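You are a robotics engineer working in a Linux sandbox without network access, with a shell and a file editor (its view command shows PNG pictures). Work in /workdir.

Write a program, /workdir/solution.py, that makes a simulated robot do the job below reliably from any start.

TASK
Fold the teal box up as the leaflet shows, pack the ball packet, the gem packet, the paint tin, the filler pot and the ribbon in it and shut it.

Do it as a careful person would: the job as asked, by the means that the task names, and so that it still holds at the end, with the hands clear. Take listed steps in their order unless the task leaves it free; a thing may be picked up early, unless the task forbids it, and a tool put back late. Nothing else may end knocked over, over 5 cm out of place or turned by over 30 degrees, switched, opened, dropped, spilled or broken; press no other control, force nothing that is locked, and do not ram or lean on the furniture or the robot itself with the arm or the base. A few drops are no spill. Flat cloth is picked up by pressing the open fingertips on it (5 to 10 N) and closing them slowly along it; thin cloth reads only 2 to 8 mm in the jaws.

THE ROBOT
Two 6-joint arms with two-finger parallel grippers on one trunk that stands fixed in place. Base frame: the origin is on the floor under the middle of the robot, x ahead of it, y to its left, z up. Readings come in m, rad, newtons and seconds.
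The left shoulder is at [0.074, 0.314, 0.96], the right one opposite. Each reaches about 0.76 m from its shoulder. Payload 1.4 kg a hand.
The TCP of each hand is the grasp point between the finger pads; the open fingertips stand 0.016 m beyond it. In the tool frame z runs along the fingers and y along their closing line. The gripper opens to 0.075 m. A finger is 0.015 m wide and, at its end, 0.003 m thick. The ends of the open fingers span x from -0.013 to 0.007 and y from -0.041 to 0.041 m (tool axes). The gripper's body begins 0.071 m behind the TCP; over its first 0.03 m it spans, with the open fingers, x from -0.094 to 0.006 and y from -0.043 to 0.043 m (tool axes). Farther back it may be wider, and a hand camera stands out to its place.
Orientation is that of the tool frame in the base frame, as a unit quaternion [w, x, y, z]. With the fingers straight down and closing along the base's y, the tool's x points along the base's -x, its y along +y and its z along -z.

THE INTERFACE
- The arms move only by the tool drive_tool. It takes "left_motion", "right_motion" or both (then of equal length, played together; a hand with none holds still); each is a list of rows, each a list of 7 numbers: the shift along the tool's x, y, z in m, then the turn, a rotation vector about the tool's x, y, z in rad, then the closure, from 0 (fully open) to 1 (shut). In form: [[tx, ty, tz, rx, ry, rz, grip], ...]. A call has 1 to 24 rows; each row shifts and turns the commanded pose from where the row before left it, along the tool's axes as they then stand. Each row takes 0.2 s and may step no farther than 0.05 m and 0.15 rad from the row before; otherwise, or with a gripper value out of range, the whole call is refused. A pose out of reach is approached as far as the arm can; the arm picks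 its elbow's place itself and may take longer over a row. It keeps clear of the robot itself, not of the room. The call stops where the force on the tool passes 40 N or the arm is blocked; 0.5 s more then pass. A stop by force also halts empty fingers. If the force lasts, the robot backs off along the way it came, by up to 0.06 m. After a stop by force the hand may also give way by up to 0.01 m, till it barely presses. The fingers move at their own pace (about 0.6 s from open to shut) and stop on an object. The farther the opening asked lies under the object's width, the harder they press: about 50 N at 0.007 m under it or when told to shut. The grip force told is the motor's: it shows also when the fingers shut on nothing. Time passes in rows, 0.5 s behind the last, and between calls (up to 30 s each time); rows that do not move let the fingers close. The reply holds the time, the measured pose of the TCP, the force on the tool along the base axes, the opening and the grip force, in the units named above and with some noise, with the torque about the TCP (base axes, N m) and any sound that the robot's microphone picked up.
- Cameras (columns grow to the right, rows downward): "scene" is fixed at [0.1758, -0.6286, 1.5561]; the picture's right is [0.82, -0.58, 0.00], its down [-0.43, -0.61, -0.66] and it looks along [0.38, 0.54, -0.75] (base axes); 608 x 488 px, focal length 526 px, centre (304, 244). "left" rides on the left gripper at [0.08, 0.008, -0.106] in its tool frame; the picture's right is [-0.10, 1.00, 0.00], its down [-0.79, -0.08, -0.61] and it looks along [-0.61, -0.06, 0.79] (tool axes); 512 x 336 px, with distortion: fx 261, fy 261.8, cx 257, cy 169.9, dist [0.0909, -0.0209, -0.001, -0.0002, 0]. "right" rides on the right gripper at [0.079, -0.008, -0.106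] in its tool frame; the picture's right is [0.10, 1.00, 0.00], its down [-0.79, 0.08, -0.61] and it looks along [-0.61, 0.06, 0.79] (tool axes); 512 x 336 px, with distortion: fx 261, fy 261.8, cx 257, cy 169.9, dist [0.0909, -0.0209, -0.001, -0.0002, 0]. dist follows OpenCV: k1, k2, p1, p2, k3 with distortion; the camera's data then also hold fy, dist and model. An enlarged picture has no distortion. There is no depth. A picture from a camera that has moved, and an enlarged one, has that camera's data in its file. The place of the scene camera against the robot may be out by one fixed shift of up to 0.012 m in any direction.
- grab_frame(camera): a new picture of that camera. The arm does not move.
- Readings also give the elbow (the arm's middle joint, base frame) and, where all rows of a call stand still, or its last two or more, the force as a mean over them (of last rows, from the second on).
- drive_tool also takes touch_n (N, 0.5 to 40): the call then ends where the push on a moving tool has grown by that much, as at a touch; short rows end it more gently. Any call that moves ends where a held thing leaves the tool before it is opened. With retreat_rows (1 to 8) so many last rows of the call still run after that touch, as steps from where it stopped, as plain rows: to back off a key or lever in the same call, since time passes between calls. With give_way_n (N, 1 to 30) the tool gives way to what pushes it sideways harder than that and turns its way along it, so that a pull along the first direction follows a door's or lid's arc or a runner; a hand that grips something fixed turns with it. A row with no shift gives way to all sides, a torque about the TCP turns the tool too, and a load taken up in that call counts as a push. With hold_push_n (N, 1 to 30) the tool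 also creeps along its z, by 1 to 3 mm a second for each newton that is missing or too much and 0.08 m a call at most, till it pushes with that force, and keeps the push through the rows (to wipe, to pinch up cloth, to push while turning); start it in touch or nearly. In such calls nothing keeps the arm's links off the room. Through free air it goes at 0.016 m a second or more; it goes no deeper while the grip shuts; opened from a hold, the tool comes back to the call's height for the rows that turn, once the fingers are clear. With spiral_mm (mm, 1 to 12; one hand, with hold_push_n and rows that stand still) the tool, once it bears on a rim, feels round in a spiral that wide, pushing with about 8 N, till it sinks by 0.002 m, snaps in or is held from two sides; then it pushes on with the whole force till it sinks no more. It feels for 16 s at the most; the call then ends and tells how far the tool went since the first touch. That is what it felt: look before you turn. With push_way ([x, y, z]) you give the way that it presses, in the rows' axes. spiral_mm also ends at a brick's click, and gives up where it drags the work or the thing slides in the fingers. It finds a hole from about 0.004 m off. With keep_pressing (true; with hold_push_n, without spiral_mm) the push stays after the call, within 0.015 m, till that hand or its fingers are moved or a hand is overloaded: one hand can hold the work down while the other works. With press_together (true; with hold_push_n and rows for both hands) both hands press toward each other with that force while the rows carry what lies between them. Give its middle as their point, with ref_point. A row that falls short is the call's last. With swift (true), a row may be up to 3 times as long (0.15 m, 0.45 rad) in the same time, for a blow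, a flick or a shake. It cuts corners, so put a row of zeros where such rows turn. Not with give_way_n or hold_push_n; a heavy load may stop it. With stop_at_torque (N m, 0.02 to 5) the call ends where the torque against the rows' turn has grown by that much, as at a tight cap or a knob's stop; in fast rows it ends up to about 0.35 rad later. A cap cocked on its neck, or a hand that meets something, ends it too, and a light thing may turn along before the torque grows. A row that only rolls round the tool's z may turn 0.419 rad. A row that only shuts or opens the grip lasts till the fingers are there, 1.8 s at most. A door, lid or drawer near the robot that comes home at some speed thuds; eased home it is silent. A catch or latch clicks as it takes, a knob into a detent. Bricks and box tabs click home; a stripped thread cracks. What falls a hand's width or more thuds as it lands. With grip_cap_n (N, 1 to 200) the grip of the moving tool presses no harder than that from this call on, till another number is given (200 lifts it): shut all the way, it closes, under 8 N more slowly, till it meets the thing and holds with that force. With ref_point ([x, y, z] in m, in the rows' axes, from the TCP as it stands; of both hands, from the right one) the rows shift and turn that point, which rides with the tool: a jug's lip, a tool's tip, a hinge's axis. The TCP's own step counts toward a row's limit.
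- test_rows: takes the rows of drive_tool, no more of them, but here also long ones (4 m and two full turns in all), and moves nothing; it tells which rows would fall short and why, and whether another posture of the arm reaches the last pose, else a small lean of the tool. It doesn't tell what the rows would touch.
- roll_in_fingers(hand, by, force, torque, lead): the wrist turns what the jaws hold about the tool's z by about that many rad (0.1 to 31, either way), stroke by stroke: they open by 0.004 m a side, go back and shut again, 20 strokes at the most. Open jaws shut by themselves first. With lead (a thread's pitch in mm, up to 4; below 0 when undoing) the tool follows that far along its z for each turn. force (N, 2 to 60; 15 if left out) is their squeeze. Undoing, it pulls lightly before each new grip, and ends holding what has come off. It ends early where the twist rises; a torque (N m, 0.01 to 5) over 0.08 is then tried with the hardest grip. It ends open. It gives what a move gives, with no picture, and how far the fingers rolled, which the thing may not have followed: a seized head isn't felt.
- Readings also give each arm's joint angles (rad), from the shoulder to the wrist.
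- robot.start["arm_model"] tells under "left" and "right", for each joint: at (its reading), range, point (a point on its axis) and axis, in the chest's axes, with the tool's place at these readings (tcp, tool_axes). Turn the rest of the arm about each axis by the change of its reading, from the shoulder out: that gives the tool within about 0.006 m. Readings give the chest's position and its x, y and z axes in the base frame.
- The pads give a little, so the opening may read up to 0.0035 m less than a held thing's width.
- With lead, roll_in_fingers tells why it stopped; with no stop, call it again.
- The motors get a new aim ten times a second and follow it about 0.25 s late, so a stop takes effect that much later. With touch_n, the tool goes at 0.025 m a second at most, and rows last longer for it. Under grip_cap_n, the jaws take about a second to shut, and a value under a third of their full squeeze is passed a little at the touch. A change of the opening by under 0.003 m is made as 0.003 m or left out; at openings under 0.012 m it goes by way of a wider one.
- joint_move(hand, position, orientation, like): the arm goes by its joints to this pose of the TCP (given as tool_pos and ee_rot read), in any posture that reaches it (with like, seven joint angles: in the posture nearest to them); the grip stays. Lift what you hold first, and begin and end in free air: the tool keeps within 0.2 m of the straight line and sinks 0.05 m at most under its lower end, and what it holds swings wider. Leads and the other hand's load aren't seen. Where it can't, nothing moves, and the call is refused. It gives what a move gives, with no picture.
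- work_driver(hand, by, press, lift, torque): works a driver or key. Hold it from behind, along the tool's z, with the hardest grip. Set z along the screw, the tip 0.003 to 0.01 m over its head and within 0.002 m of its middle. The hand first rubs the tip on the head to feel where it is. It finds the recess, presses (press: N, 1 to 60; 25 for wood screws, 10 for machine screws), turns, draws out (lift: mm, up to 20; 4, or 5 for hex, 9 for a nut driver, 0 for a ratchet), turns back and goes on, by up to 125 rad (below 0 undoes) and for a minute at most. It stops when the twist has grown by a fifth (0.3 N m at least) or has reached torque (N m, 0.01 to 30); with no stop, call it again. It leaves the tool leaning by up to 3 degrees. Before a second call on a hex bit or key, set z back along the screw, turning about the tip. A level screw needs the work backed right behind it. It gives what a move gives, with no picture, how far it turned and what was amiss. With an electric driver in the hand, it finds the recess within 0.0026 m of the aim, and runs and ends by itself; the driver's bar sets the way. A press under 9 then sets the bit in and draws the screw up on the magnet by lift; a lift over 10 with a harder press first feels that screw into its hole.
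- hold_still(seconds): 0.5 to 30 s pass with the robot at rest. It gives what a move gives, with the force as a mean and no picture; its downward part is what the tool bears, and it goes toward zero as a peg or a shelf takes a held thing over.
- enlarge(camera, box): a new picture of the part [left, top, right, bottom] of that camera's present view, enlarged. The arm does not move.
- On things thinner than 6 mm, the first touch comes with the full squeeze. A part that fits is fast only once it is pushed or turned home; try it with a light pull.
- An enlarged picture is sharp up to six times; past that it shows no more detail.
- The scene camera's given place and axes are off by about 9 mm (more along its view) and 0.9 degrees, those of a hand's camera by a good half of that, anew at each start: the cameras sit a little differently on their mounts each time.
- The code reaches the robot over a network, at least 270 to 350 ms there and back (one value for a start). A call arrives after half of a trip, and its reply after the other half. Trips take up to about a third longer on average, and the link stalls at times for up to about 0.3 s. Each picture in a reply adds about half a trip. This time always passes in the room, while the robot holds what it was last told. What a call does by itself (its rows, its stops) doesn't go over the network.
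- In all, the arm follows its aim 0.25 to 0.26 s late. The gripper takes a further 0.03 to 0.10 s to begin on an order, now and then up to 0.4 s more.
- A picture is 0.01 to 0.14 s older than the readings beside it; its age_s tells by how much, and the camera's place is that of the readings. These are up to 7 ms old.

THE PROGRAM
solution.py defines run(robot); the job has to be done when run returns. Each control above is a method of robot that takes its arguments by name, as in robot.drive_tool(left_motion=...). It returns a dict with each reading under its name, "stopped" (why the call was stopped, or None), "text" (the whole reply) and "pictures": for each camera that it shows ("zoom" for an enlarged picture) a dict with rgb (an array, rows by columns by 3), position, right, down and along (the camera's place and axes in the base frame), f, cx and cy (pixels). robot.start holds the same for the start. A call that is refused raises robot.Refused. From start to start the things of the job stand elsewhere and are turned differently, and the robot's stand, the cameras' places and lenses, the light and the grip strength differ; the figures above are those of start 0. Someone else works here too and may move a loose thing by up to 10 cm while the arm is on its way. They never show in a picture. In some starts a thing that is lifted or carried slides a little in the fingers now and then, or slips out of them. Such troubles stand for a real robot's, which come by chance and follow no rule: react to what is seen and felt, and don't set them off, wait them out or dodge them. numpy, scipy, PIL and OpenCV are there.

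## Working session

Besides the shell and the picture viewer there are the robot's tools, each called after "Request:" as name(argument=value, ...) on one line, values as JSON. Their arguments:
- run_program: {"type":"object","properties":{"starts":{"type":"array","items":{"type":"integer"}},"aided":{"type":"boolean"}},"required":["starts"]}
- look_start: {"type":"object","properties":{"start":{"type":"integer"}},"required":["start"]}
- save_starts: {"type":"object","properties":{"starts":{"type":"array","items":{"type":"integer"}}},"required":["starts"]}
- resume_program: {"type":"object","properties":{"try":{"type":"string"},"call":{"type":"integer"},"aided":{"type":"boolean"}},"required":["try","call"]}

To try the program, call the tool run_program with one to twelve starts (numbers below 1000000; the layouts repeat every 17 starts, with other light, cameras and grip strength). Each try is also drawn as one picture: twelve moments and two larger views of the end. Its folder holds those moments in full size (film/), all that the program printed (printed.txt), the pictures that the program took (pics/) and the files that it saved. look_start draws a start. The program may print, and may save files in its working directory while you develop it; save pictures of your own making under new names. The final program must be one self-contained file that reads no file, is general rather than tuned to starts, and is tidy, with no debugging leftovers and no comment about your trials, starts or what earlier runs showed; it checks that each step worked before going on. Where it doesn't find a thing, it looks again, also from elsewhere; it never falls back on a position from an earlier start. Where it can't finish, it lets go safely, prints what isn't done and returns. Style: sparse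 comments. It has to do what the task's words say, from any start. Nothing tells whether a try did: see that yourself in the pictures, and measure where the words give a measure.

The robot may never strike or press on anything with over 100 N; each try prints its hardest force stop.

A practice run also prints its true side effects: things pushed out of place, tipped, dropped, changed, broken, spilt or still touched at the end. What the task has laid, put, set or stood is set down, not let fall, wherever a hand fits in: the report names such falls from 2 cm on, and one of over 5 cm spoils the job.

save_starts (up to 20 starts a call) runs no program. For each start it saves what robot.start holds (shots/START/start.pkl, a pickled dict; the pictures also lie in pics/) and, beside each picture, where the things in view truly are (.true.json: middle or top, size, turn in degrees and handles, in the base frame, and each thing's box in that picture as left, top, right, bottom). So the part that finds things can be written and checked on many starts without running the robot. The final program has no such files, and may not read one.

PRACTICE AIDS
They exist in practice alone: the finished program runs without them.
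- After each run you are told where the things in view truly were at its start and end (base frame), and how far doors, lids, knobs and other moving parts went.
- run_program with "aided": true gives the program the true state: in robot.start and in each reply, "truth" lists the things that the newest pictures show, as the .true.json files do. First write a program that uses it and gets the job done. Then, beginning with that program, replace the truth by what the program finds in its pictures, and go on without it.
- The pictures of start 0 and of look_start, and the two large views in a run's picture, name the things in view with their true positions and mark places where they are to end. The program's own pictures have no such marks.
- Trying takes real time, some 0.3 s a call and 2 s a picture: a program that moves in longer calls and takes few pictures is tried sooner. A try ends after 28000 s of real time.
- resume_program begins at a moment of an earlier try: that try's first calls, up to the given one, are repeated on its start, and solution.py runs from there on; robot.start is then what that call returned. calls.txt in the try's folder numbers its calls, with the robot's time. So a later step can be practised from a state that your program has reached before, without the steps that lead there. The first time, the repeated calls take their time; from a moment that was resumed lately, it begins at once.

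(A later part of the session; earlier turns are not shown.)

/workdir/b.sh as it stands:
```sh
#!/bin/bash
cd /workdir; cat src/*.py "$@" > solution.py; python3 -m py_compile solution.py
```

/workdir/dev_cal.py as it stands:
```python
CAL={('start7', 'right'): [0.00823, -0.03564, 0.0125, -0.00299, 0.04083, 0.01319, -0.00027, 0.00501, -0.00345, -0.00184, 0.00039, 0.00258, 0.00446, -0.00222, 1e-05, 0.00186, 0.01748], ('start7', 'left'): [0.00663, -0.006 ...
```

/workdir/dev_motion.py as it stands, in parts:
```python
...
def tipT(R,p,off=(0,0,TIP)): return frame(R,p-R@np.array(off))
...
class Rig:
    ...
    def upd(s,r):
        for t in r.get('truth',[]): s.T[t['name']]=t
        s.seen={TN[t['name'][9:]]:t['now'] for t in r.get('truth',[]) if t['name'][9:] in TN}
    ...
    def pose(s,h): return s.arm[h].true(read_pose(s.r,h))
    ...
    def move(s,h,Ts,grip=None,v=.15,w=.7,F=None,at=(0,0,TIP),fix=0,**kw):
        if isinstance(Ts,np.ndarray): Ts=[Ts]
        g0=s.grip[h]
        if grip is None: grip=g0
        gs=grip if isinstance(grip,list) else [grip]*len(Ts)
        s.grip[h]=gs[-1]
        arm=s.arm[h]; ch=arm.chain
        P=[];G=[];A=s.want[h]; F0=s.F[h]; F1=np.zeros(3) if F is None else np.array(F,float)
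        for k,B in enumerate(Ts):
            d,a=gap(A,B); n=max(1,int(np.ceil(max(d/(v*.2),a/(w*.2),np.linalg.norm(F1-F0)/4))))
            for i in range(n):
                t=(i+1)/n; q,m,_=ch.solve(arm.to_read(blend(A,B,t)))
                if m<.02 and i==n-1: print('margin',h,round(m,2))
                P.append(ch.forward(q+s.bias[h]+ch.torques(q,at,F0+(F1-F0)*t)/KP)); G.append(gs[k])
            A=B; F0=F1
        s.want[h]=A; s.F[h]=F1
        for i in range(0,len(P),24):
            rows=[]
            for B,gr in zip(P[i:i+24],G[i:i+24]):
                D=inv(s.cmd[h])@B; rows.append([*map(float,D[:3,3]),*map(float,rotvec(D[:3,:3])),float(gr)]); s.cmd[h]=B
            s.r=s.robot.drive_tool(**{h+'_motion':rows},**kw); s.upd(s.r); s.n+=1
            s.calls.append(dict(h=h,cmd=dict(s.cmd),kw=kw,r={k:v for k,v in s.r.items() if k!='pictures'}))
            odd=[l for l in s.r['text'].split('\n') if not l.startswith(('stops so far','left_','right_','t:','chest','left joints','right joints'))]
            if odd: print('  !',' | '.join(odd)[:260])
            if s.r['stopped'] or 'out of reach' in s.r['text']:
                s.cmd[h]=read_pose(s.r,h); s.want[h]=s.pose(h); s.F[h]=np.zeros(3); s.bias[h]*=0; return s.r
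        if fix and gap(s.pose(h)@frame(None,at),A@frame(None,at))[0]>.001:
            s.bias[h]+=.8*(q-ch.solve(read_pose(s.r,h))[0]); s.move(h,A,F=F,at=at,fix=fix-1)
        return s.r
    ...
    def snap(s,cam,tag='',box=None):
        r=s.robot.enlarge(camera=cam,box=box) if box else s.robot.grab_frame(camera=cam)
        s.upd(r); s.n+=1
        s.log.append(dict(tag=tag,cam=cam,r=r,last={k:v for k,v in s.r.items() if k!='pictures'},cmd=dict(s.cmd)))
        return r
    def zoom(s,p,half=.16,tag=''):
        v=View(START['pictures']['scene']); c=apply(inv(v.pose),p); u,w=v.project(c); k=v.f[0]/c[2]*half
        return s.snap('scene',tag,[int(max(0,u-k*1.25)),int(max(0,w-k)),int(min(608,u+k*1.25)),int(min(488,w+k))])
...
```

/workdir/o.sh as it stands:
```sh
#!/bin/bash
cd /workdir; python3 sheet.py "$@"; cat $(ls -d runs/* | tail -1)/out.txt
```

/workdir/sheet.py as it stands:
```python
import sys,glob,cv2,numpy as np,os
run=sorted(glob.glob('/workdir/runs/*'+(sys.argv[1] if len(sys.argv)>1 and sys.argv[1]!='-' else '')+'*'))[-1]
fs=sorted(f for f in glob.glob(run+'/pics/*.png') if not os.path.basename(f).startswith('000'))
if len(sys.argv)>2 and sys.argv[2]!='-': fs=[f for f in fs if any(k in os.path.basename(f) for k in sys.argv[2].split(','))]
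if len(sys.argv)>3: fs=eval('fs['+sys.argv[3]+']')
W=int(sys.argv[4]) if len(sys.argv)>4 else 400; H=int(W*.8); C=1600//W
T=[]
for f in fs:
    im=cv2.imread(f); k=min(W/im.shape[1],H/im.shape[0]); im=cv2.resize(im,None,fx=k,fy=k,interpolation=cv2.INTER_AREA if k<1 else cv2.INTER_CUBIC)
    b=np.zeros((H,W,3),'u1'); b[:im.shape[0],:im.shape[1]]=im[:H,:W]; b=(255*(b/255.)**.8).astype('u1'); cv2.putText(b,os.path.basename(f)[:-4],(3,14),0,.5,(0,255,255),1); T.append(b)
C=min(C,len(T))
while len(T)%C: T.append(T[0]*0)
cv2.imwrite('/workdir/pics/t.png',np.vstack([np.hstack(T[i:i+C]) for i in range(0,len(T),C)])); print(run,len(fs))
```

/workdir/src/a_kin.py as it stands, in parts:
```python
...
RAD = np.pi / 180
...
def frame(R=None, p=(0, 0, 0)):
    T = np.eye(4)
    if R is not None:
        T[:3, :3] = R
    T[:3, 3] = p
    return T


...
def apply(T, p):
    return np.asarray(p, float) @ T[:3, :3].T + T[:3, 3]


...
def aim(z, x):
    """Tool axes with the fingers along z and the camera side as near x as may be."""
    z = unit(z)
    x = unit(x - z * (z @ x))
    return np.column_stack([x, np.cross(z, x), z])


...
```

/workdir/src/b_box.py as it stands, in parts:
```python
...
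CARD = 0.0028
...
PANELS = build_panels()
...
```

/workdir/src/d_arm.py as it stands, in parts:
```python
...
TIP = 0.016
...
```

```bash
cd /workdir && for r in 011 012 016 017; do echo == $r; ls runs/${r}_start7 | tr '\n' ' '; echo; cat runs/${r}_start7/out.txt | cut -c1-200; done; cat runs/017_start7/solution.py 2>/dev/null | tail -40
```

```text
== 011
calls.txt film film.png out.txt pics printed.txt solution.py 
===== 10 -25 -76
z #2 tip [-106.5   -9.4   -1.5] F [-3.5, -0.7, 24.9] box [0.4, -0.177, 0.741] 173.0 0 {}
     tips [-138.8   -9.3   -3. ] [-74.2  -9.5  -0.1] w 64.7 0.0
shut #3 tip [-106.2   -9.5   -1.5] F [-4.4, 0.4, 24.0] box [0.398, -0.177, 0.741] 173.0 0 {}
     tips [-135.8   -9.4   -2.9] [-76.5  -9.6  -0.2] w 59.4 7.7
rho-1 #4 tip [-105.8   -9.6   -1.4] F [-6.5, 4.1, 23.6] {}
     tips [-135.5   -9.5   -2.4] [-76.1  -9.7  -0.4] w 59.4 7.9
rho4 #5 tip [-105.5   -9.4    1.3] F [-6.2, 1.8, 20.8] {'near': 6}
     tips [-135.1   -9.3    3. ] [-75.8  -9.5  -0.4] w 59.4 6.7
rho8 #6 tip [-105.9   -9.4    3.7] F [-4.3, 3.2, 20.3] box [0.399, -0.177, 0.741] 173.0 0 {'near': 11}
     tips [-134.2   -9.3    7.5] [-77.6  -9.5  -0.1] w 57.1 10.4
rho12 #7 tip [-105.2   -9.1    5.6] F [-4.1, 0.0, 19.5] {'near': 16}
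     tips [-133.    -9.    11.3] [-77.4  -9.2  -0.2] w 56.8 8.8
rho16 #8 tip [-104.2   -9.3    8. ] F [-4.2, 1.6, 15.4] {'near': 21}
     tips [-131.3   -9.2   15.9] [-77.   -9.4   0. ] w 56.6 8.2
rho22 #9 tip [-100.3   -9.1    7.1] F [0.3, 0.9, 12.6] box [0.401, -0.177, 0.742] 173.0 0 {'near': 6}
     tips [-118.    -8.9   14.1] [-82.6  -9.3  -0. ] w 38.1 0.0
open #11 tip [-104.3  -12.1   22.3] F [0.0, -0.2, -0.6] box [0.398, -0.177, 0.742] 173.0 0 {'near': 6}
     tips [-136.7  -12.1   41. ] [-71.9 -12.1   3.6] w 74.8 0.1
up #12 tip [-113.1   -9.9   69.7] F [3.0, 2.5, -0.8] {'near': 6}
     tips [-150.5   -9.8   70. ] [-75.7 -10.   69.5] w 74.8 0.0
later #13 tip [-113.7  -10.1   69.6] F [1.6, 0.9, -0.5] {'near': 6}
     tips [-151.1  -10.1   70. ] [-76.3 -10.1  69.3] w 74.8 0.1
== 012
calls.txt film film.png out.txt pics printed.txt solution.py 
===== 10 -28 -68
z #3 tip [-101.8   -9.1   -1.6] F [-3.6, -0.8, 28.7] box [0.398, -0.177, 0.741] 173.0 0 {'near': 6}
     tips [-139.1   -9.    -3.3] [-64.4  -9.1  -0. ] w 74.8 0.0
shut #4 tip [-102.8   -9.6   -1.7] F [-4.1, 1.0, 27.2] box [0.395, -0.176, 0.741] 173.0 0 {'near': 6}
     tips [-136.9   -9.5   -3.1] [-68.7  -9.7  -0.3] w 68.3 9.8
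rho-1 #5 tip [-102.6   -9.5   -1.8] F [-7.8, 2.2, 26.8] {'near': 6}
     tips [-136.8   -9.4   -3.1] [-68.5  -9.6  -0.5] w 68.3 9.2
rho4 #6 tip [-102.4   -9.3    1.3] F [-6.7, 2.3, 22.8] {'near': 13}
     tips [-136.2   -9.3    3. ] [-68.5  -9.3  -0.4] w 67.8 7.2
rho8 #7 tip [-102.7   -9.2    3.8] F [-5.3, 2.3, 21.5] {'near': 19}
     tips [-135.    -9.1    8. ] [-70.4  -9.3  -0.4] w 65.2 9.8
rho12 #9 tip [-101.9   -9.3    6.5] F [-4.7, 2.0, 19.1] box [0.395, -0.177, 0.741] 173.0 0 {'near': 25}
     tips [-133.5   -9.2   13.1] [-70.2  -9.4  -0.1] w 64.7 6.3
rho16 #10 tip [-102.1   -9.2    8.4] F [-2.3, 2.4, 17.4] box [0.396, -0.177, 0.741] 173.0 0 {'near': 23}
     tips [-130.8   -8.9   16.8] [-73.4  -9.6  -0.1] w 59.9 6.6
rho20 #12 tip [-97.9  -8.6   7.9] F [-2.8, 1.1, 15.4] box [0.398, -0.177, 0.741] 173.0 0 {'near': 8}
     tips [-118.6   -8.2   15.6] [-77.2  -9.    0.1] w 44.2 0.1
rho25 #13 tip [-90.5  -8.6   4.6] F [-1.2, -1.0, 10.0] box [0.396, -0.177, 0.741] 173.0 0 {'near': 8}
     tips [-99.7  -8.4   8.9] [-81.3  -8.7   0.2] w 20.4 0.0
open #16 tip [-98.8 -10.   24. ] F [3.2, 1.0, -1.0] box [0.403, -0.18, 0.742] 173.0 0 {'near': 8}
     tips [-130.9   -9.7   43.5] [-66.8 -10.3   4.6] w 75.0 0.1
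up #17 tip [-105.7   -9.1   68.1] F [0.0, -0.7, 0.8] {'near': 8}
     tips [-143.2   -8.9   68.1] [-68.2  -9.2  68.2] w 75.0 0.1
later #18 tip [-106.1   -8.6   68.6] F [1.9, 0.4, 0.0] {'near': 8}
     tips [-143.6   -8.6   68.5] [-68.6  -8.6  68.8] w 75.0 0.0
== 016
calls.pkl calls.txt film film.png out.txt pics printed.txt solution.py 
above #3 tip [-100.5   -9.9    6. ] F [0.5, 0.8, 0.3] box [0.403, -0.18, 0.742] 173.0 0 {'near': 8}
     tips [-138.    -9.7    5.3] [-63.  -10.1   6.8] w 75.0 0.0
z #4 tip [-110.3  -15.2   -2.2] F [-0.8, 1.3, 27.1] box [0.403, -0.18, 0.741] 173.0 0 {'near': 8}
     tips [-147.7  -15.3   -1.3] [-72.9 -15.2  -3.1] w 74.8 0.0
rho-1 #5 tip [-107.4  -14.5   -2.1] F [-0.1, 0.5, 27.5] {'near': 8}
     tips [-141.3  -14.6   -1.7] [-73.5 -14.4  -2.5] w 67.8 0.0
rho4 #6 tip [-105.   -13.6    0.1] F [-2.4, 1.2, 27.3] {'near': 8}
     tips [-138.7  -13.6    2.6] [-71.4 -13.5  -2.3] w 67.5 0.1
rho8 #7 tip [-102.   -12.4    3.5] F [-3.1, 2.1, 27.6] box [0.402, -0.18, 0.741] 173.0 0 {'near': 12}
     tips [-134.5  -12.5    7.8] [-69.5 -12.2  -0.8] w 65.5 4.6
rho12 #8 tip [-100.8  -12.     5.4] F [-2.6, 0.8, 28.6] {'near': 17}
     tips [-132.8  -12.2   11.7] [-68.8 -11.9  -1. ] w 65.2 3.5
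rho16 #9 tip [-99.5 -11.8   7.3] F [-4.1, 1.4, 29.2] {'near': 22}
     tips [-130.6  -12.    15.5] [-68.4 -11.6  -0.9] w 64.4 11.9
rho20 #10 tip [-97.9 -11.8   9. ] F [-3.9, 1.8, 29.6] {'near': 27}
     tips [-128.2  -12.    19.2] [-67.5 -11.6  -1.2] w 64.1 9.7
rho24 #12 tip [-96.3 -10.7   9.6] F [-3.5, 0.2, 29.2] box [0.405, -0.18, 0.741] 173.0 0 {'near': 9}
     tips [-123.   -11.    20.5] [-69.6 -10.4  -1.3] w 57.7 0.0
open #15 tip [-107.5  -13.1   19.7] F [2.3, 1.2, -1.4] box [0.405, -0.18, 0.742] 173.0 0 {'near': 9}
     tips [-141.5  -13.1   35.5] [-73.5 -13.2   3.9] w 75.0 0.0
up #16 tip [-111.5  -13.    67.7] F [3.5, 0.6, -0.2] {'near': 9}
     tips [-149.   -13.1   68. ] [-74.  -12.9  67.4] w 75.0 0.1
later #17 tip [-111.9  -13.1   67.6] F [1.6, 1.1, -1.3] {'near': 9}
     tips [-149.4  -13.3   67.9] [-74.4 -13.   67.3] w 75.0 0.1
== 017
calls.pkl calls.txt film film.png out.txt pics printed.txt solution.py 
above #4 tip [-99.4 -10.1   3.4] F [-4.4, -1.7, 0.7] box [0.405, -0.18, 0.742] 173.0 0 {'near': 9}
     tips [-136.9  -10.     2.7] [-61.9 -10.2   4. ] w 75.0 0.0
z #5 tip [-99.2  -9.4   0.3] F [-3.1, -0.7, 7.2] box [0.405, -0.18, 0.741] 173.0 0 {'near': 9}
     tips [-136.6   -9.5   -0.3] [-61.8  -9.4   0.9] w 74.8 0.0
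z #6 tip [-103.5  -11.5   -1.9] F [0.2, 1.5, 25.9] {'near': 9}
     tips [-141.   -11.6   -1.9] [-66.  -11.5  -1.9] w 75.0 0.0
rho-1 #7 tip [-102.4  -11.4   -2.6] F [0.1, 1.8, 25.5] {'near': 9}
     tips [-138.3  -11.4   -2.7] [-66.6 -11.5  -2.4] w 71.7 10.2
rho-1 #8 tip [-103.6  -11.6   -2. ] F [1.3, 1.6, 24.6] box [0.405, -0.18, 0.741] 172.0 0 {'near': 9}
     tips [-137.9  -11.5   -2.2] [-69.3 -11.7  -1.8] w 68.6 14.9
rho4 #9 tip [-100.6   -9.7    0.8] F [-2.9, 1.9, 24.8] {'near': 14}
     tips [-134.7   -9.7    2.5] [-66.5  -9.7  -0.9] w 68.3 12.8
rho8 #10 tip [-100.4   -9.     3. ] F [-2.7, -0.2, 24.6] {'near': 19}
     tips [-132.9   -9.     6.9] [-67.9  -9.   -0.9] w 65.5 11.5
rho12 #11 tip [-99.1  -9.    4.9] F [-4.7, 0.9, 27.7] {'near': 25}
     tips [-131.    -9.    10.9] [-67.1  -9.   -1.1] w 65.0 9.8
rho16 #12 tip [-98.7  -8.2   7. ] F [-4.5, 2.1, 28.0] box [0.407, -0.18, 0.741] 172.0 0 {'near': 29}
     tips [-128.1   -8.2   14.8] [-69.3  -8.2  -0.8] w 60.8 4.5
rho20 #13 tip [-97.7  -7.9   8.3] F [-3.5, 0.2, 28.6] {'near': 32}
     tips [-125.3   -8.    17.5] [-70.1  -7.8  -0.9] w 58.2 7.2
rho24 #15 tip [-97.2  -7.3   9.3] F [-3.5, 2.1, 28.3] box [0.408, -0.18, 0.741] 172.0 0 {'near': 35}
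     tips [-122.5   -7.4   19.8] [-71.8  -7.1  -1.2] w 54.9 5.0
rho28 #16 tip [-95.7  -6.8   9.6] F [-4.2, -0.5, 28.6] box [0.41, -0.181, 0.741] 172.0 0 {'near': 37}
     tips [-118.8   -7.    21. ] [-72.6  -6.6  -1.9] w 51.5 3.0
rho32 #17 tip [-94.7  -6.8  10.6] F [-5.6, -0.5, 29.6] box [0.412, -0.181, 0.741] 172.0 0 {'near': 40}
     tips [-115.9   -7.1   23. ] [-73.6  -6.5  -1.8] w 49.0 8.0
open #21 tip [-110.6  -11.4   25.5] F [2.3, 0.2, -1.1] box [0.412, -0.181, 0.742] 172.0 0 {'near': 17}
     tips [-142.   -11.1   45.6] [-79.3 -11.7   5.4] w 74.5 0.1
up #22 tip [-119.9   -7.5   72.6] F [2.7, 1.1, -1.3] {'near': 17}
     tips [-157.2   -7.6   72.8] [-82.7  -7.4  72.4] w 74.5 0.0
later #23 tip [-120.4   -7.7   72.1] F [1.8, 0.4, -0.1] {'near': 17}
     tips [-157.7   -7.8   72.4] [-83.2  -7.6  71.8] w 74.5 0.0
        return s.snap('scene',tag,[int(max(0,u-k*1.25)),int(max(0,w-k)),int(min(608,u+k*1.25)),int(min(488,w+k))])
    def save(s):
        pickle.dump(dict(start=s.robot.start,log=s.log),open('log.pkl','wb'))

import sys,atexit
def quiet(f):
    def run(robot):
        import io,contextlib,traceback
        with open('out.txt','w') as o, contextlib.redirect_stdout(o):
            try: f(robot)
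            except Exception: traceback.print_exc(file=o)
            pickle.dump(Rig.me.calls,open('calls.pkl','wb'))
    return run
@quiet
def run(robot):
    g=Rig(robot); h='right'
    g.snap('scene')
    B=g.box().pose; Rb=B[:3,:3]; P=lambda *p: apply(B,np.array(p)/1e3)
    s=-1; xa=-63; F=[0,0,-30]
    def hand(rho,w,xa,z):
        R=Rb@rot(Y*(-s)*rho*RAD)@aim(-Z,-Y)
        return tipT(R,P(xa,-10,z),(0,-w/2e3,TIP))
    def say(t):
        g.say(t,h,B); T=inv(B)@g.pose(h); w=g.r[h+'_gripper_width']
        print('     tips',apply(T,[0,w/2,TIP])*1e3,apply(T,[0,-w/2,TIP])*1e3,'w %.1f'%(w*1e3),g.r[h+'_gripper_force'])
    at=lambda w:(0,-w/2e3,TIP)
    g.move(h,[hand(-1,75,xa,60),hand(-1,75,xa,4),],grip=0,grip_cap_n=200,fix=2); say('above')
    g.move(h,hand(-1,75,xa,-6),v=.03); say('z')
    g.move(h,hand(-1,75,xa,0),F=F,at=at(75)); say('z')
    xa=apply(inv(B)@g.pose(h),at(75))[0]*1e3
    for rho,w in((-1,70),(-1,66),(4,66),(8,63),(12,63),(16,60),(20,57),(24,54),(28,51),(32,48)):
        g.move(h,hand(rho,w,xa-(75-w)*.5,0),grip=1-w/75,F=F,at=at(w),w=.2); say('rho%d'%rho)
        if rho in(20,32): g.snap(h,box=[170,80,380,230])
        if rho>10 and g.seen['near']<15: break
    g.zoom(P(-60,0,30)); xa-=(75-w)*.7
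    g.move(h,hand(rho,w,xa,1),at=at(w))
    g.move(h,hand(rho,75,xa+5,5),grip=0); say('open')
    g.move(h,[hand(rho,75,xa,20),hand(0,75,xa,70)],grip=0); say('up')
    g.snap(h)
    g.r=robot.hold_still(seconds=10); g.upd(g.r); say('later')
```

```bash
cd /workdir
cat > dev_pinch.py <<'EOF'
LENGTH={'near':53.3,'far':53.3,'near wing':46.2,'far wing':46.2,'flap':42.9,'inner':50.}
def site(box,name,along):
    parent,hinge,axis,_=PANELS[name]; B=box.pose
    u=B[:3,:3]@np.cross(axis,Z); a=B[:3,:3]@axis
    return apply(B,hinge+np.abs(axis)*along),u,a
def pinch(g,name,along,cam,target,h='right',lean=30,cap=10,press=28,hold=8,log=4,dmax=47):
    box=g.box(); th0=box.fold[name]; L=LENGTH[name]/1e3; c=CARD/2
    H,u,a=site(box,name,along); xt=a*np.sign(a@cam)
    d=min(dmax/1e3,.071-L*np.cos(th0)-c*np.sin(th0))
    def hand(t,w,z=0):
        R=aim(np.sin(t)*u-np.cos(t)*Z,xt); s=-np.sign(R[:,1]@u); at=np.array([-.003,s*w/2,TIP])
        return tipT(R,H-d*u+Z*(c+z+.003*max(0,np.sin(t))),at),at
    def width(th,t):
        if th-t<np.pi/2: return L*np.cos(th-t)+c*np.sin(th-t)+d*np.cos(t)-c*np.sin(t)
        return (c+d*np.sin(th)+c*np.cos(th))/np.sin(th-t)
    def say(tag):
        T=g.pose(h); w=g.r[h+'_gripper_width']; s=np.sign(hand(0,1)[1][1]); b=g.T['teal box']
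        p=[apply(T,[-.003,k*s*w/2,TIP])-H for k in(1,-1)]
        print(' ',tag,'#%d'%g.n,'A %.1f %.1f B %.1f %.1f'%tuple(1e3*x for q in p for x in(q@u,q[2])),'w %.1f'%(w*1e3),g.r[h+'_gripper_force'],'F',g.r[h+'_ft_force'],b['centre'][:2],b['yaw'],b['tilt'],{k:int(v) for k,v in g.seen.items() if abs(v)>.9})
    print('pinch',name,'from %.0f d %.1f'%(th0/RAD,d*1e3))
    t0=-2*RAD if th0<5*RAD else 2*RAD
    g.move(h,[hand(t0,.075,.075)[0]],grip=0,grip_cap_n=200,v=.25,w=1.2)
    g.move(h,[hand(t0,.075,.058)[0]],fix=1); g.move(h,[hand(t0,.075,.004)[0]],fix=2)
    T,at=hand(t0,.075,-.005); g.move(h,T,v=.03)
    F=[0,0,-press]; T,at=hand(t0,.075); g.move(h,T,F=F,at=at*[1,.8 if th0<5*RAD else 1,1]); say('down')
    over=L*np.sin(th0-t0)-d*np.sin(t0)
    path=[]; t=t0; th=th0
    room=np.arccos(np.clip((.004-d*np.cos(lean*RAD))/L,-1,1))+lean*RAD
    top=min(target*RAD,room if d*np.sin(lean*RAD)>.016 else (lean+80)*RAD)
    while th<top-1e-6:
        if t<lean*RAD-1e-6:
            t=min(lean*RAD,t+2*RAD); th=max(th,min(top,t+np.arcsin(min(.9,(over+d*np.sin(t))/L))))
        elif th-t>33*RAD: th=min(top,th+4*RAD)
        else: break
        path.append((t,th))
    sq=lambda th,t:.003*np.clip((70*RAD-(th-t))/(20*RAD),0,1)
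    w=width(th0,t0); T,at=hand(t0,w-.001); g.move(h,[T]*4,grip=1-(w-.004)/.075,F=F,at=at,grip_cap_n=cap); say('shut')
    for i in range(0,len(path),log):
        P=path[i:i+log]; W=[width(th,t) for t,th in P]; at=hand(0,W[-1])[1]
        g.move(h,[hand(t,w)[0] for (t,th),w in zip(P,W)],grip=[float(np.clip(1-(w-sq(th,t))/.075,0,1)) for (t,th),w in zip(P,W)],F=F,at=at)
        say('t%.0f th%.0f w%.1f'%(P[-1][0]/RAD,P[-1][1]/RAD,W[-1]*1e3))
    g.r=g.robot.hold_still(seconds=hold); g.upd(g.r); say('held'); g.zoom(H+Z*.03,.12)
    t,th=path[-1]; w=W[-1]
    ws=np.linspace(w,.075,6); g.move(h,[hand(t,x)[0] for x in ws],grip=[1-x/.075 for x in ws],F=F,at=at,grip_cap_n=200)
    T,at=hand(t,.075,.002); g.move(h,T,at=at); say('open')
    g.move(h,[T@frame(None,[0,0,-.03]),hand(0,.075,.085)[0]@frame(None,[0,0,0])]); g.snap('scene'); say('up')
    return g.box().fold[name]/RAD
EOF
cat > exp.py <<'EOF'
@quiet
def run(robot):
    g=Rig(robot); g.snap('scene')
    for i in range(4):
        if pinch(g,'near',0,-Y,155)>80: break
EOF
./b.sh dev_cal.py dev_start.py dev_motion.py dev_pinch.py exp.py; cat runs/011_start7/calls.txt | head -5
```

```text
1 3.3 s drive_tool
2 5.3 s drive_tool
3 11.2 s drive_tool
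4 12.3 s drive_tool
5 13.8 s drive_tool
```

Request:
run_program(starts=[7], aided=true)

```text
start 7: the program ran to its end; ended at 1 s after 2 calls; force stops 0; side effects: none; picture: runs/022_start7/film.png
truly, at the start (base frame, m): teal box middle [0.4, -0.177, 0.741], turned 173.0 degrees; ball packet middle [0.422, 0.274, 0.758], turned 70.0 degrees; teal box inside top [0.4, -0.179, 0.743], turned 173.0 degrees; gem packet middle [0.511, 0.283, 0.757], turned 70.0 degrees; paint tin middle [0.561, 0.179, 0.758], turned 70.0 degrees; filler pot middle [0.589, 0.254, 0.758], turned 70.0 degrees; ribbon middle [0.483, 0.208, 0.757], turned 70.0 degrees; teal box right front ear middle [0.306, -0.053, 0.741], turned to -0.0 degrees (shut 90.0, open 0.0); teal box right side middle [0.292, -0.165, 0.741], turned to -0.0 degrees (shut 90.0, open 0.0); teal box front wall middle [0.413, -0.065, 0.741], turned to -0.0 degrees (shut 90.0, open 0.0); teal box wall top middle [0.417, -0.035, 0.741], turned to -0.0 degrees (shut 90.0, open 0.0); teal box inner wall middle [0.42, -0.006, 0.741], turned to -0.0 degrees (shut 90.0, open 0.0); supplies board middle [0.486, 0.25, 0.758], turned 70.0 degrees; teal box right back ear middle [0.279, -0.276, 0.741], turned to 0.0 degrees (shut 90.0, open 0.0); teal box back wall middle [0.386, -0.29, 0.741], turned to -0.0 degrees (shut 90.0, open 0.0); teal box left front ear middle [0.52, -0.078, 0.741], turned to -0.0 degrees (shut 90.0, open 0.0)
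truly, at the end (base frame, m): teal box middle [0.4, -0.177, 0.741], turned 173.0 degrees; ball packet middle [0.422, 0.274, 0.758], turned 70.0 degrees; teal box inside top [0.4, -0.179, 0.743], turned 173.0 degrees; gem packet middle [0.511, 0.283, 0.757], turned 70.0 degrees; paint tin middle [0.561, 0.179, 0.758], turned 70.0 degrees; filler pot middle [0.589, 0.254, 0.758], turned 70.0 degrees; ribbon middle [0.483, 0.208, 0.757], turned 70.0 degrees; teal box right front ear middle [0.306, -0.053, 0.741], turned to -0.0 degrees (shut 90.0, open 0.0); teal box right side middle [0.292, -0.165, 0.741], turned to -0.0 degrees (shut 90.0, open 0.0); teal box front wall middle [0.413, -0.065, 0.741], turned to -0.0 degrees (shut 90.0, open 0.0); teal box wall top middle [0.417, -0.035, 0.741], turned to -0.0 degrees (shut 90.0, open 0.0); teal box inner wall middle [0.42, -0.006, 0.741], turned to -0.0 degrees (shut 90.0, open 0.0); supplies board middle [0.486, 0.25, 0.758], turned 70.0 degrees; teal box right back ear middle [0.279, -0.276, 0.741], turned to 0.0 degrees (shut 90.0, open 0.0); teal box back wall middle [0.386, -0.29, 0.741], turned to -0.0 degrees (shut 90.0, open 0.0); teal box left front ear middle [0.52, -0.078, 0.741], turned to -0.0 degrees (shut 90.0, open 0.0)
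truly, parts that move: teal box right front ear turns from 90 (shut) to 0 (open) degrees: -0 at the start, -0 to -0 on the way, -0 at the end; teal box right side turns from 90 (shut) to 0 (open) degrees: -0 at the start, -0 to -0 on the way, -0 at the end; teal box front wall turns from 90 (shut) to 0 (open) degrees: -0 at the start, -0 to -0 on the way, -0 at the end; teal box wall top turns from 90 (shut) to 0 (open) degrees: -0 at the start, -0 to -0 on the way, -0 at the end; teal box inner wall turns from 90 (shut) to 0 (open) degrees: -0 at the start, -0 to -0 on the way, -0 at the end; teal box right back ear turns from 90 (shut) to 0 (open) degrees: 0 at the start, 0 to 0 on the way, 0 at the end; teal box back wall turns from 90 (shut) to 0 (open) degrees: -0 at the start, -0 to -0 on the way, -0 at the end; teal box left front ear turns from 90 (shut) to 0 (open) degrees: -0 at the start, -0 to -0 on the way, -0 at the end
```

```bash
cd /workdir && cat runs/022_start7/out.txt
```

```text
pinch near from -0 d 17.7
Traceback (most recent call last):
  File "solution.py", line 402, in run
    try: f(robot)
         ~^^^^^^^
  File "solution.py", line 457, in run
    if pinch(g,'near',0,-Y,155)>80: break
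       ~~~~~^^^^^^^^^^^^^^^^^^^
  File "solution.py", line 427, in pinch
    g.move(h,[hand(t0,.075,.075)[0]],grip=0,grip_cap_n=200,v=.25,w=1.2)
    ~~~~~~^^^^^^^^^^^^^^^^^^^^^^^^^^^^^^^^^^^^^^^^^^^^^^^^^^^^^^^^^^^^^
  File "solution.py", line 376, in move
    s.r=s.robot.drive_tool(**{h+'_motion':rows},**kw); s.upd(s.r); s.n+=1
        ~~~~~~~~~~~~~~~~~~^^^^^^^^^^^^^^^^^^^^^^^^^^^
Refused: row 1 steps farther than a row can; nothing moved
```

```bash
cd /workdir && sed -i 's/max(d\/(v\*.2),a\/(w\*.2)/max(d\/min(.045,v*.2),a\/min(.135,w*.2)/' dev_motion.py && sed -i "s/            pickle.dump(Rig.me.calls,open('calls.pkl','wb'))/            pickle.dump(Rig.me.calls,open('calls.pkl','wb')); Rig.me.save()/" dev_motion.py && ./b.sh dev_cal.py dev_start.py dev_motion.py dev_pinch.py exp.py
```

```text
(no output)
```

Request:
resume_program(try="022_start7", call=1, aided=true)

```text
start 7: the program ran to its end; ended at 142 s after 77 calls; force stops 0; side effects: none; picture: runs/023_start7/film.png
truly, at the start (base frame, m): teal box middle [0.4, -0.177, 0.741], turned 173.0 degrees; ball packet middle [0.422, 0.274, 0.758], turned 70.0 degrees; teal box inside top [0.4, -0.179, 0.743], turned 173.0 degrees; gem packet middle [0.511, 0.283, 0.757], turned 70.0 degrees; paint tin middle [0.561, 0.179, 0.758], turned 70.0 degrees; filler pot middle [0.589, 0.254, 0.758], turned 70.0 degrees; ribbon middle [0.483, 0.208, 0.757], turned 70.0 degrees; teal box right front ear middle [0.306, -0.053, 0.741], turned to -0.0 degrees (shut 90.0, open 0.0); teal box right side middle [0.292, -0.165, 0.741], turned to -0.0 degrees (shut 90.0, open 0.0); teal box front wall middle [0.413, -0.065, 0.741], turned to -0.0 degrees (shut 90.0, open 0.0); teal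 box wall top middle [0.417, -0.035, 0.741], turned to -0.0 degrees (shut 90.0, open 0.0); teal box inner wall middle [0.42, -0.006, 0.741], turned to -0.0 degrees (shut 90.0, open 0.0); supplies board middle [0.486, 0.25, 0.758], turned 70.0 degrees; teal box right back ear middle [0.279, -0.276, 0.741], turned to 0.0 degrees (shut 90.0, open 0.0); teal box back wall middle [0.386, -0.29, 0.741], turned to -0.0 degrees (shut 90.0, open 0.0); teal box left front ear middle [0.52, -0.078, 0.741], turned to -0.0 degrees (shut 90.0, open 0.0)
truly, at the end (base frame, m): teal box middle [0.4, -0.177, 0.742], turned 173.0 degrees; ball packet middle [0.422, 0.274, 0.758], turned 70.0 degrees; teal box inside top [0.399, -0.179, 0.743], turned 173.0 degrees; gem packet middle [0.511, 0.283, 0.757], turned 70.0 degrees; paint tin middle [0.561, 0.179, 0.758], turned 70.0 degrees; filler pot middle [0.589, 0.254, 0.758], turned 70.0 degrees; ribbon middle [0.483, 0.208, 0.757], turned 70.0 degrees; teal box right side middle [0.292, -0.164, 0.742], turned to 0.0 degrees (shut 90.0, open 0.0); teal box right back ear middle [0.279, -0.276, 0.742], turned to 0.0 degrees (shut 90.0, open 0.0); teal box back wall middle [0.387, -0.289, 0.742], turned to 0.0 degrees (shut 90.0, open 0.0); teal box right front ear middle [0.305, -0.053, 0.742], turned to 0.0 degrees (shut 90.0, open 0.0); teal box front wall middle [0.413, -0.064, 0.742], turned to 0.0 degrees (shut 90.0, open 0.0); teal box wall top middle [0.416, -0.035, 0.742], turned to -0.0 degrees (shut 90.0, open 0.0); teal box left side middle [0.507, -0.189, 0.742], turned to 0.0 degrees (shut 90.0, open 0.0); teal box inner wall middle [0.42, -0.005, 0.742], turned to -0.0 degrees (shut 90.0, open 0.0); teal box left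 back ear middle [0.494, -0.301, 0.742], turned to 0.0 degrees (shut 90.0, open 0.0)
truly, parts that move: teal box right front ear turns from 90 (shut) to 0 (open) degrees: -0 at the start, -0 to -0 on the way, 0 at the end; teal box right side turns from 90 (shut) to 0 (open) degrees: -0 at the start, -0 to -0 on the way, 0 at the end; teal box front wall turns from 90 (shut) to 0 (open) degrees: -0 at the start, -0 to -0 on the way, 0 at the end; teal box wall top turns from 90 (shut) to 0 (open) degrees: -0 at the start, -0 to -0 on the way, -0 at the end; teal box inner wall turns from 90 (shut) to 0 (open) degrees: -0 at the start, -0 to -0 on the way, -0 at the end; teal box right back ear turns from 90 (shut) to 0 (open) degrees: 0 at the start, 0 to 0 on the way, 0 at the end; teal box back wall turns from 90 (shut) to 0 (open) degrees: -0 at the start, -0 to -0 on the way, 0 at the end; teal box left front ear turns from 90 (shut) to 0 (open) degrees: -0 at the start, -0 to -0 on the way, 0 at the end
```

```bash
cd /workdir && ./o.sh
```

```text
/workdir/runs/023_start7 10
pinch near from -0 d 17.7
  down #9 A -17.9 0.2 B 56.3 -1.0 w 74.2 0.0 F [-6.1, 1.5, 27.3] [0.4, -0.177] 173.0 0 {}
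  shut #10 A -11.5 -0.8 B 56.0 -0.8 w 67.5 0.0 F [-4.9, 0.5, 27.3] [0.4, -0.177] 173.0 0 {}
  t6 th11 w70.7 #11 A -13.6 -0.5 B 53.3 6.3 w 67.2 0.0 F [1.4, 1.9, 26.9] [0.4, -0.177] 173.0 0 {}
  t14 th21 w69.9 #12 A -15.9 -0.4 B 49.2 14.9 w 66.9 0.1 F [1.3, 0.5, 24.7] [0.4, -0.177] 173.0 0 {}
  t22 th32 w68.6 #13 A -17.1 -0.8 B 45.2 22.6 w 66.6 0.1 F [2.5, 0.6, 22.8] [0.4, -0.177] 173.0 0 {}
  t30 th42 w67.0 #14 A -18.3 -0.8 B 36.4 28.8 w 62.2 0.1 F [3.1, -0.5, 21.7] [0.4, -0.177] 173.0 0 {}
  held #14 A -18.4 -0.8 B 36.3 28.8 w 62.2 0.1 F [3.1, -0.8, 21.7] [0.4, -0.177] 173.0 0 {}
  open #17 A -15.0 3.2 B 49.8 41.0 w 75.0 0.1 F [1.9, 0.7, -0.5] [0.4, -0.177] 173.0 0 {}
  up #19 A -19.7 87.6 B 55.3 87.4 w 75.0 0.0 F [-2.6, -0.4, -0.2] [0.4, -0.177] 173.0 0 {}
pinch near from -0 d 17.7
  down #27 A -16.6 -1.0 B 57.6 -0.9 w 74.2 0.0 F [-3.4, 2.3, 28.6] [0.4, -0.177] 173.0 0 {}
  shut #28 A -14.2 -1.0 B 56.1 -0.9 w 70.3 6.6 F [-2.5, 2.4, 29.3] [0.4, -0.177] 173.0 0 {}
  t6 th11 w70.7 #29 A -16.8 -0.7 B 51.4 6.2 w 68.6 0.0 F [1.4, 1.1, 26.2] [0.4, -0.177] 173.0 0 {}
  t14 th21 w69.9 #30 A -19.2 -0.6 B 47.2 15.4 w 68.3 0.1 F [2.2, 1.3, 25.4] [0.4, -0.177] 173.0 0 {}
  t22 th32 w68.6 #31 A -19.7 -1.1 B 40.1 22.0 w 64.1 0.0 F [1.1, 1.8, 26.5] [0.4, -0.177] 173.0 0 {}
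  t30 th42 w67.0 #32 A -20.4 -1.1 B 35.4 29.8 w 63.8 0.1 F [1.0, 1.1, 25.0] [0.4, -0.177] 173.0 0 {}
  held #32 A -20.5 -1.1 B 35.3 29.8 w 63.8 0.0 F [1.5, 1.3, 24.9] [0.4, -0.177] 173.0 0 {}
  open #35 A -16.9 3.2 B 46.5 40.6 w 73.6 0.1 F [0.4, 0.2, -1.9] [0.4, -0.177] 173.0 0 {}
  up #37 A -22.4 85.2 B 51.5 85.0 w 73.9 0.0 F [-3.9, -2.3, -0.7] [0.4, -0.177] 173.0 0 {}
pinch near from -0 d 17.7
  down #45 A -15.5 -0.2 B 57.6 -0.9 w 73.1 0.1 F [-7.9, 1.2, 28.2] [0.4, -0.177] 173.0 0 {}
  shut #46 A -10.8 -0.8 B 56.7 -0.8 w 67.5 2.3 F [-4.0, 2.0, 28.1] [0.4, -0.177] 173.0 0 {}
  t6 th11 w70.7 #47 A -13.6 -1.0 B 52.6 6.2 w 66.6 0.1 F [1.1, 0.2, 27.3] [0.4, -0.177] 173.0 0 {}
  t14 th21 w69.9 #48 A -15.8 -1.1 B 48.7 14.8 w 66.4 0.1 F [1.8, -0.2, 27.7] [0.4, -0.177] 173.0 0 {}
  t22 th32 w68.6 #49 A -16.6 -0.7 B 44.8 23.7 w 66.1 0.0 F [2.4, -0.9, 23.4] [0.4, -0.177] 173.0 0 {}
  t30 th42 w67.0 #50 A -17.7 -1.1 B 37.5 29.8 w 63.3 0.0 F [2.1, -1.7, 23.3] [0.4, -0.177] 173.0 0 {}
  held #50 A -17.7 -1.1 B 37.6 29.8 w 63.3 0.0 F [1.3, -1.5, 22.9] [0.4, -0.177] 173.0 0 {}
  open #53 A -14.3 3.0 B 50.2 41.4 w 75.0 0.0 F [1.8, 2.2, -1.7] [0.4, -0.177] 173.0 0 {}
  up #55 A -17.4 84.3 B 57.6 84.8 w 75.0 0.1 F [-3.9, -1.4, -0.1] [0.4, -0.177] 173.0 0 {}
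pinch near from -0 d 17.7
  down #63 A -16.1 0.2 B 58.1 -0.8 w 74.2 0.1 F [-8.2, 1.8, 27.5] [0.4, -0.177] 173.0 0 {}
  shut #64 A -10.6 -0.7 B 57.7 -0.7 w 68.3 4.4 F [-3.0, 2.0, 26.1] [0.4, -0.177] 173.0 0 {}
  t6 th11 w70.7 #65 A -12.7 -0.4 B 54.1 6.5 w 67.2 0.3 F [1.7, 1.9, 24.9] [0.4, -0.177] 173.0 0 {}
  t14 th21 w69.9 #66 A -15.4 -0.8 B 49.7 14.3 w 66.9 0.1 F [1.5, 1.3, 24.2] [0.4, -0.177] 173.0 0 {}
  t22 th32 w68.6 #67 A -16.7 -0.9 B 45.1 23.3 w 66.4 0.0 F [2.1, 0.1, 23.1] [0.4, -0.177] 173.0 0 {}
  t30 th42 w67.0 #68 A -17.6 -1.2 B 37.1 28.4 w 62.2 0.1 F [2.4, -0.6, 21.4] [0.4, -0.177] 173.0 0 {}
  held #68 A -17.5 -1.3 B 37.1 28.5 w 62.2 0.0 F [3.3, -0.6, 22.2] [0.4, -0.177] 173.0 0 {}
  open #71 A -16.8 4.8 B 48.2 42.2 w 75.0 0.1 F [-1.6, -1.8, -0.1] [0.4, -0.177] 173.0 0 {}
  up #73 A -18.5 86.9 B 56.5 87.0 w 75.0 0.1 F [-4.6, -2.6, 1.3] [0.4, -0.177] 173.0 0 {}
```

```bash
cd /workdir && python3 - <<'EOF'
s=open('dev_pinch.py').read()
s=s.replace("""T,at=hand(t0,.075); g.move(h,T,F=F,at=at*[1,.8 if th0<5*RAD else 1,1]); say('down')""","""T,at=hand(t0-(3*RAD if th0<5*RAD else 0),.075); g.move(h,T,F=F,at=at); say('down')""")
s=s.replace("""w=width(th0,t0); T,at=hand(t0,w-.001); g.move(h,[T]*4,grip=1-(w-.004)/.075,F=F,at=at,grip_cap_n=cap); say('shut')""","""w=width(th0,t0); low=th0<22*RAD
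    if th0<5*RAD:
        g.move(h,[hand(t,w)[0] for t in np.arange(-5,-1,.25)*RAD],grip=1,F=F,at=at,grip_cap_n=cap); say('shut')
        g.move(h,[hand(t,w)[0] for t in np.arange(-1,3,.25)*RAD],grip=1,F=F,at=at); say('shut')
        path=[p for p in path if p[0]>3*RAD]
    else:
        T,at=hand(t0,w-.001); g.move(h,[T]*8,grip=1 if low else 1-(w-.004)/.075,F=F,at=at,grip_cap_n=cap); say('shut')""")
s=s.replace("grip=[float(np.clip(1-(w-sq(th,t))/.075,0,1))","w=.1,grip=[1 if low else float(np.clip(1-(w-sq(th,t))/.075,0,1))")
s=s.replace("cap=10","cap=9")
open('dev_pinch.py','w').write(s)
EOF
./b.sh dev_cal.py dev_start.py dev_motion.py dev_pinch.py exp.py
```

```text
(no output)
```

Request:
resume_program(try="022_start7", call=1, aided=true)

```text
start 7: the program ran to its end; ended at 176 s after 78 calls; force stops 0; side effects: none; picture: runs/024_start7/film.png
truly, at the start (base frame, m): teal box middle [0.4, -0.177, 0.741], turned 173.0 degrees; ball packet middle [0.422, 0.274, 0.758], turned 70.0 degrees; teal box inside top [0.4, -0.179, 0.743], turned 173.0 degrees; gem packet middle [0.511, 0.283, 0.757], turned 70.0 degrees; paint tin middle [0.561, 0.179, 0.758], turned 70.0 degrees; filler pot middle [0.589, 0.254, 0.758], turned 70.0 degrees; ribbon middle [0.483, 0.208, 0.757], turned 70.0 degrees; teal box right front ear middle [0.306, -0.053, 0.741], turned to -0.0 degrees (shut 90.0, open 0.0); teal box right side middle [0.292, -0.165, 0.741], turned to -0.0 degrees (shut 90.0, open 0.0); teal box front wall middle [0.413, -0.065, 0.741], turned to -0.0 degrees (shut 90.0, open 0.0); teal box wall top middle [0.417, -0.035, 0.741], turned to -0.0 degrees (shut 90.0, open 0.0); teal box inner wall middle [0.42, -0.006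, 0.741], turned to -0.0 degrees (shut 90.0, open 0.0); supplies board middle [0.486, 0.25, 0.758], turned 70.0 degrees; teal box right back ear middle [0.279, -0.276, 0.741], turned to 0.0 degrees (shut 90.0, open 0.0); teal box back wall middle [0.386, -0.29, 0.741], turned to -0.0 degrees (shut 90.0, open 0.0); teal box left front ear middle [0.52, -0.078, 0.741], turned to -0.0 degrees (shut 90.0, open 0.0)
truly, at the end (base frame, m): teal box middle [0.334, -0.164, 0.742], turned 177.0 degrees; ball packet middle [0.422, 0.274, 0.758], turned 70.0 degrees; teal box inside top [0.334, -0.166, 0.743], turned 177.0 degrees; gem packet middle [0.511, 0.283, 0.757], turned 70.0 degrees; paint tin middle [0.561, 0.179, 0.758], turned 70.0 degrees; filler pot middle [0.589, 0.254, 0.758], turned 70.0 degrees; ribbon middle [0.483, 0.208, 0.757], turned 70.0 degrees; teal box right side middle [0.226, -0.159, 0.742], turned to 0.1 degrees (shut 90.0, open 0.0); teal box back wall middle [0.329, -0.277, 0.741], turned to -0.0 degrees (shut 90.0, open 0.0); teal box front wall middle [0.339, -0.051, 0.742], turned to 0.1 degrees (shut 90.0, open 0.0); teal box right back ear middle [0.221, -0.272, 0.742], turned to 0.1 degrees (shut 90.0, open 0.0); teal box right front ear middle [0.231, -0.047, 0.742], turned to 0.1 degrees (shut 90.0, open 0.0); teal box left side middle [0.442, -0.169, 0.742], turned to 0.0 degrees (shut 90.0, open 0.0); teal box wall top middle [0.341, -0.021, 0.742], turned to -0.0 degrees (shut 90.0, open 0.0); teal box inner wall middle [0.342, 0.008, 0.742], turned to -0.0 degrees (shut 90.0, open 0.0); teal box left back ear middle [0.437, -0.282, 0.742], turned to 0.0 degrees (shut 90.0, open 0.0)
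truly, parts that move: teal box right front ear turns from 90 (shut) to 0 (open) degrees: -0 at the start, -0 to 0.1 on the way, 0.1 at the end; teal box right side turns from 90 (shut) to 0 (open) degrees: -0 at the start, -0 to 0.1 on the way, 0.1 at the end; teal box front wall turns from 90 (shut) to 0 (open) degrees: -0 at the start, -0 to 0.1 on the way, 0.1 at the end; teal box wall top turns from 90 (shut) to 0 (open) degrees: -0 at the start, -0 to -0 on the way, -0 at the end; teal box inner wall turns from 90 (shut) to 0 (open) degrees: -0 at the start, -0 to -0 on the way, -0 at the end; teal box right back ear turns from 90 (shut) to 0 (open) degrees: 0 at the start, 0 to 0.1 on the way, 0.1 at the end; teal box back wall turns from 90 (shut) to 0 (open) degrees: -0 at the start, -0 to -0 on the way, -0 at the end; teal box left front ear turns from 90 (shut) to 0 (open) degrees: -0 at the start, -0 to -0 on the way, -0 at the end
```

```bash
cd /workdir && ./o.sh
```

```text
/workdir/runs/024_start7 10
pinch near from -0 d 17.7
  down #9 A -16.3 2.4 B 57.5 -1.1 w 73.9 0.0 F [-10.5, 1.0, 30.5] [0.4, -0.177] 173.0 0 {}
  shut #10 A 7.8 -0.7 B 35.8 -0.5 w 28.0 3.7 F [-0.8, 2.5, 24.8] [0.401, -0.177] 173.0 0 {}
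  shut #11 A 14.3 -0.3 B 14.3 -0.3 w 0.0 1.8 F [-2.6, 1.8, 25.2] [0.403, -0.178] 173.0 0 {}
  t10 th16 w70.3 #12 A 13.1 0.2 B 13.1 0.2 w 0.0 0.1 F [-0.4, 2.3, 21.4] [0.403, -0.178] 173.0 0 {}
  t18 th27 w69.3 #13 A 11.0 0.2 B 11.0 0.2 w 0.0 0.0 F [2.5, 0.2, 15.4] [0.403, -0.178] 173.0 0 {}
  t26 th37 w67.9 #14 A 5.5 0.4 B 5.5 0.4 w 0.0 0.0 F [3.7, -0.2, 9.8] [0.4, -0.177] 173.0 0 {}
  t30 th42 w67.0 #15 A -2.2 0.0 B -2.2 0.0 w 0.0 0.0 F [5.0, 1.8, 8.0] [0.394, -0.176] 174.0 0 {}
  held #15 A -2.2 0.1 B -2.2 0.1 w 0.0 0.0 F [4.7, 1.1, 9.6] [0.394, -0.176] 174.0 0 {}
  open #18 A -13.2 2.9 B 50.9 41.8 w 75.0 0.0 F [0.6, -0.4, -1.7] [0.384, -0.174] 174.0 0 {}
  up #20 A -19.3 84.5 B 55.7 84.8 w 75.0 0.1 F [-3.1, -2.4, -0.6] [0.384, -0.174] 174.0 0 {}
pinch near from 0 d 17.7
  down #26 A -15.3 2.0 B 58.5 -1.1 w 73.9 0.1 F [-10.7, 0.3, 29.5] [0.384, -0.174] 174.0 0 {}
  shut #27 A 5.7 -0.3 B 37.6 -0.2 w 31.9 3.6 F [-1.6, 1.6, 24.8] [0.384, -0.174] 174.0 0 {}
  shut #28 A 12.7 -0.4 B 12.7 -0.4 w 0.0 2.6 F [-2.3, 2.3, 26.9] [0.386, -0.174] 174.0 0 {}
  t10 th16 w70.3 #29 A 11.1 -0.0 B 11.1 -0.0 w 0.0 1.1 F [-0.3, 2.4, 20.1] [0.386, -0.174] 174.0 0 {}
  t18 th27 w69.3 #30 A 9.3 0.5 B 9.3 0.5 w 0.0 1.2 F [2.9, 1.1, 12.7] [0.386, -0.174] 174.0 0 {}
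  t26 th37 w67.9 #31 A 4.7 0.2 B 4.7 0.2 w 0.0 1.2 F [4.2, 1.9, 8.9] [0.383, -0.173] 174.0 0 {}
  t30 th42 w67.0 #32 A -1.8 0.1 B -1.8 0.1 w 0.0 1.4 F [5.7, 2.4, 6.8] [0.378, -0.172] 175.0 0 {}
  held #32 A -2.3 -0.0 B -2.3 -0.0 w 0.0 1.0 F [4.3, 1.5, 9.3] [0.378, -0.173] 175.0 0 {}
  open #35 A -18.1 4.3 B 46.6 42.2 w 75.0 0.1 F [2.3, 2.4, -1.8] [0.366, -0.17] 175.0 0 {}
  up #37 A -21.4 85.8 B 53.6 85.8 w 75.0 0.0 F [-3.8, -2.3, -0.6] [0.366, -0.17] 175.0 0 {}
pinch near from 0 d 17.7
  down #44 A -15.9 2.6 B 57.9 -0.8 w 73.9 0.1 F [-9.5, 0.2, 31.6] [0.366, -0.17] 175.0 0 {}
  shut #45 A 4.1 -0.5 B 43.6 -0.3 w 39.5 5.5 F [-5.3, -2.0, 26.9] [0.367, -0.17] 175.0 0 {}
  shut #46 A 12.5 -0.3 B 12.5 -0.3 w 0.0 20.0 F [-2.4, 0.7, 25.3] [0.37, -0.17] 175.0 0 {}
  t10 th16 w70.3 #47 A 11.5 0.1 B 11.5 0.1 w 0.0 19.6 F [-1.8, 1.8, 21.2] [0.37, -0.17] 175.0 0 {}
  t18 th27 w69.3 #48 A 9.6 0.4 B 9.6 0.4 w 0.0 20.1 F [1.9, 0.1, 13.1] [0.37, -0.17] 175.0 0 {}
  t26 th37 w67.9 #49 A 2.4 0.3 B 2.4 0.3 w 0.0 20.0 F [4.5, -0.3, 8.1] [0.366, -0.169] 175.0 0 {}
  t30 th42 w67.0 #50 A -2.6 0.3 B -2.6 0.3 w 0.0 19.6 F [4.1, 1.4, 8.2] [0.362, -0.168] 176.0 0 {}
  held #50 A -4.0 0.2 B -4.0 0.2 w 0.0 19.9 F [4.0, 0.5, 9.2] [0.36, -0.169] 176.0 0 {}
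  open #53 A -15.2 3.2 B 49.4 41.2 w 75.0 0.0 F [0.3, -0.3, -2.6] [0.353, -0.167] 176.0 0 {}
  up #55 A -18.9 86.7 B 56.1 86.5 w 75.0 0.1 F [-4.7, -2.7, -0.1] [0.353, -0.167] 176.0 0 {}
pinch near from 0 d 17.7
  down #63 A -15.2 3.5 B 58.6 -0.7 w 73.9 0.1 F [-7.7, 1.3, 29.0] [0.353, -0.167] 176.0 0 {}
  shut #64 A 12.2 -0.5 B 41.3 -0.3 w 29.1 5.5 F [-0.7, 2.2, 24.2] [0.354, -0.167] 176.0 0 {}
  shut #65 A 18.3 -0.2 B 18.3 -0.2 w 0.0 34.5 F [-3.0, 1.6, 23.6] [0.356, -0.167] 176.0 0 {}
  t10 th16 w70.3 #66 A 16.4 0.2 B 16.4 0.2 w 0.0 34.4 F [0.1, 0.9, 17.0] [0.356, -0.167] 176.0 0 {}
  t18 th27 w69.3 #67 A 15.1 0.5 B 15.1 0.5 w 0.0 34.2 F [2.8, 0.3, 11.2] [0.356, -0.167] 176.0 0 {}
  t26 th37 w67.9 #68 A 1.1 0.7 B 1.1 0.7 w 0.0 34.7 F [4.6, 1.6, 5.8] [0.345, -0.166] 177.0 0 {}
  t30 th42 w67.0 #69 A -4.1 0.5 B -4.1 0.5 w 0.0 34.7 F [3.5, 1.6, 7.6] [0.341, -0.166] 177.0 0 {}
  held #69 A -4.4 0.4 B -4.4 0.4 w 0.0 34.3 F [3.4, 1.3, 8.9] [0.341, -0.166] 177.0 0 {}
  open #72 A -12.4 4.3 B 51.0 41.7 w 73.6 0.1 F [0.8, -1.4, -2.0] [0.334, -0.164] 177.0 0 {}
  up #74 A -15.4 87.3 B 58.2 87.3 w 73.6 0.0 F [-3.4, -1.6, -0.3] [0.334, -0.164] 177.0 0 {}
```

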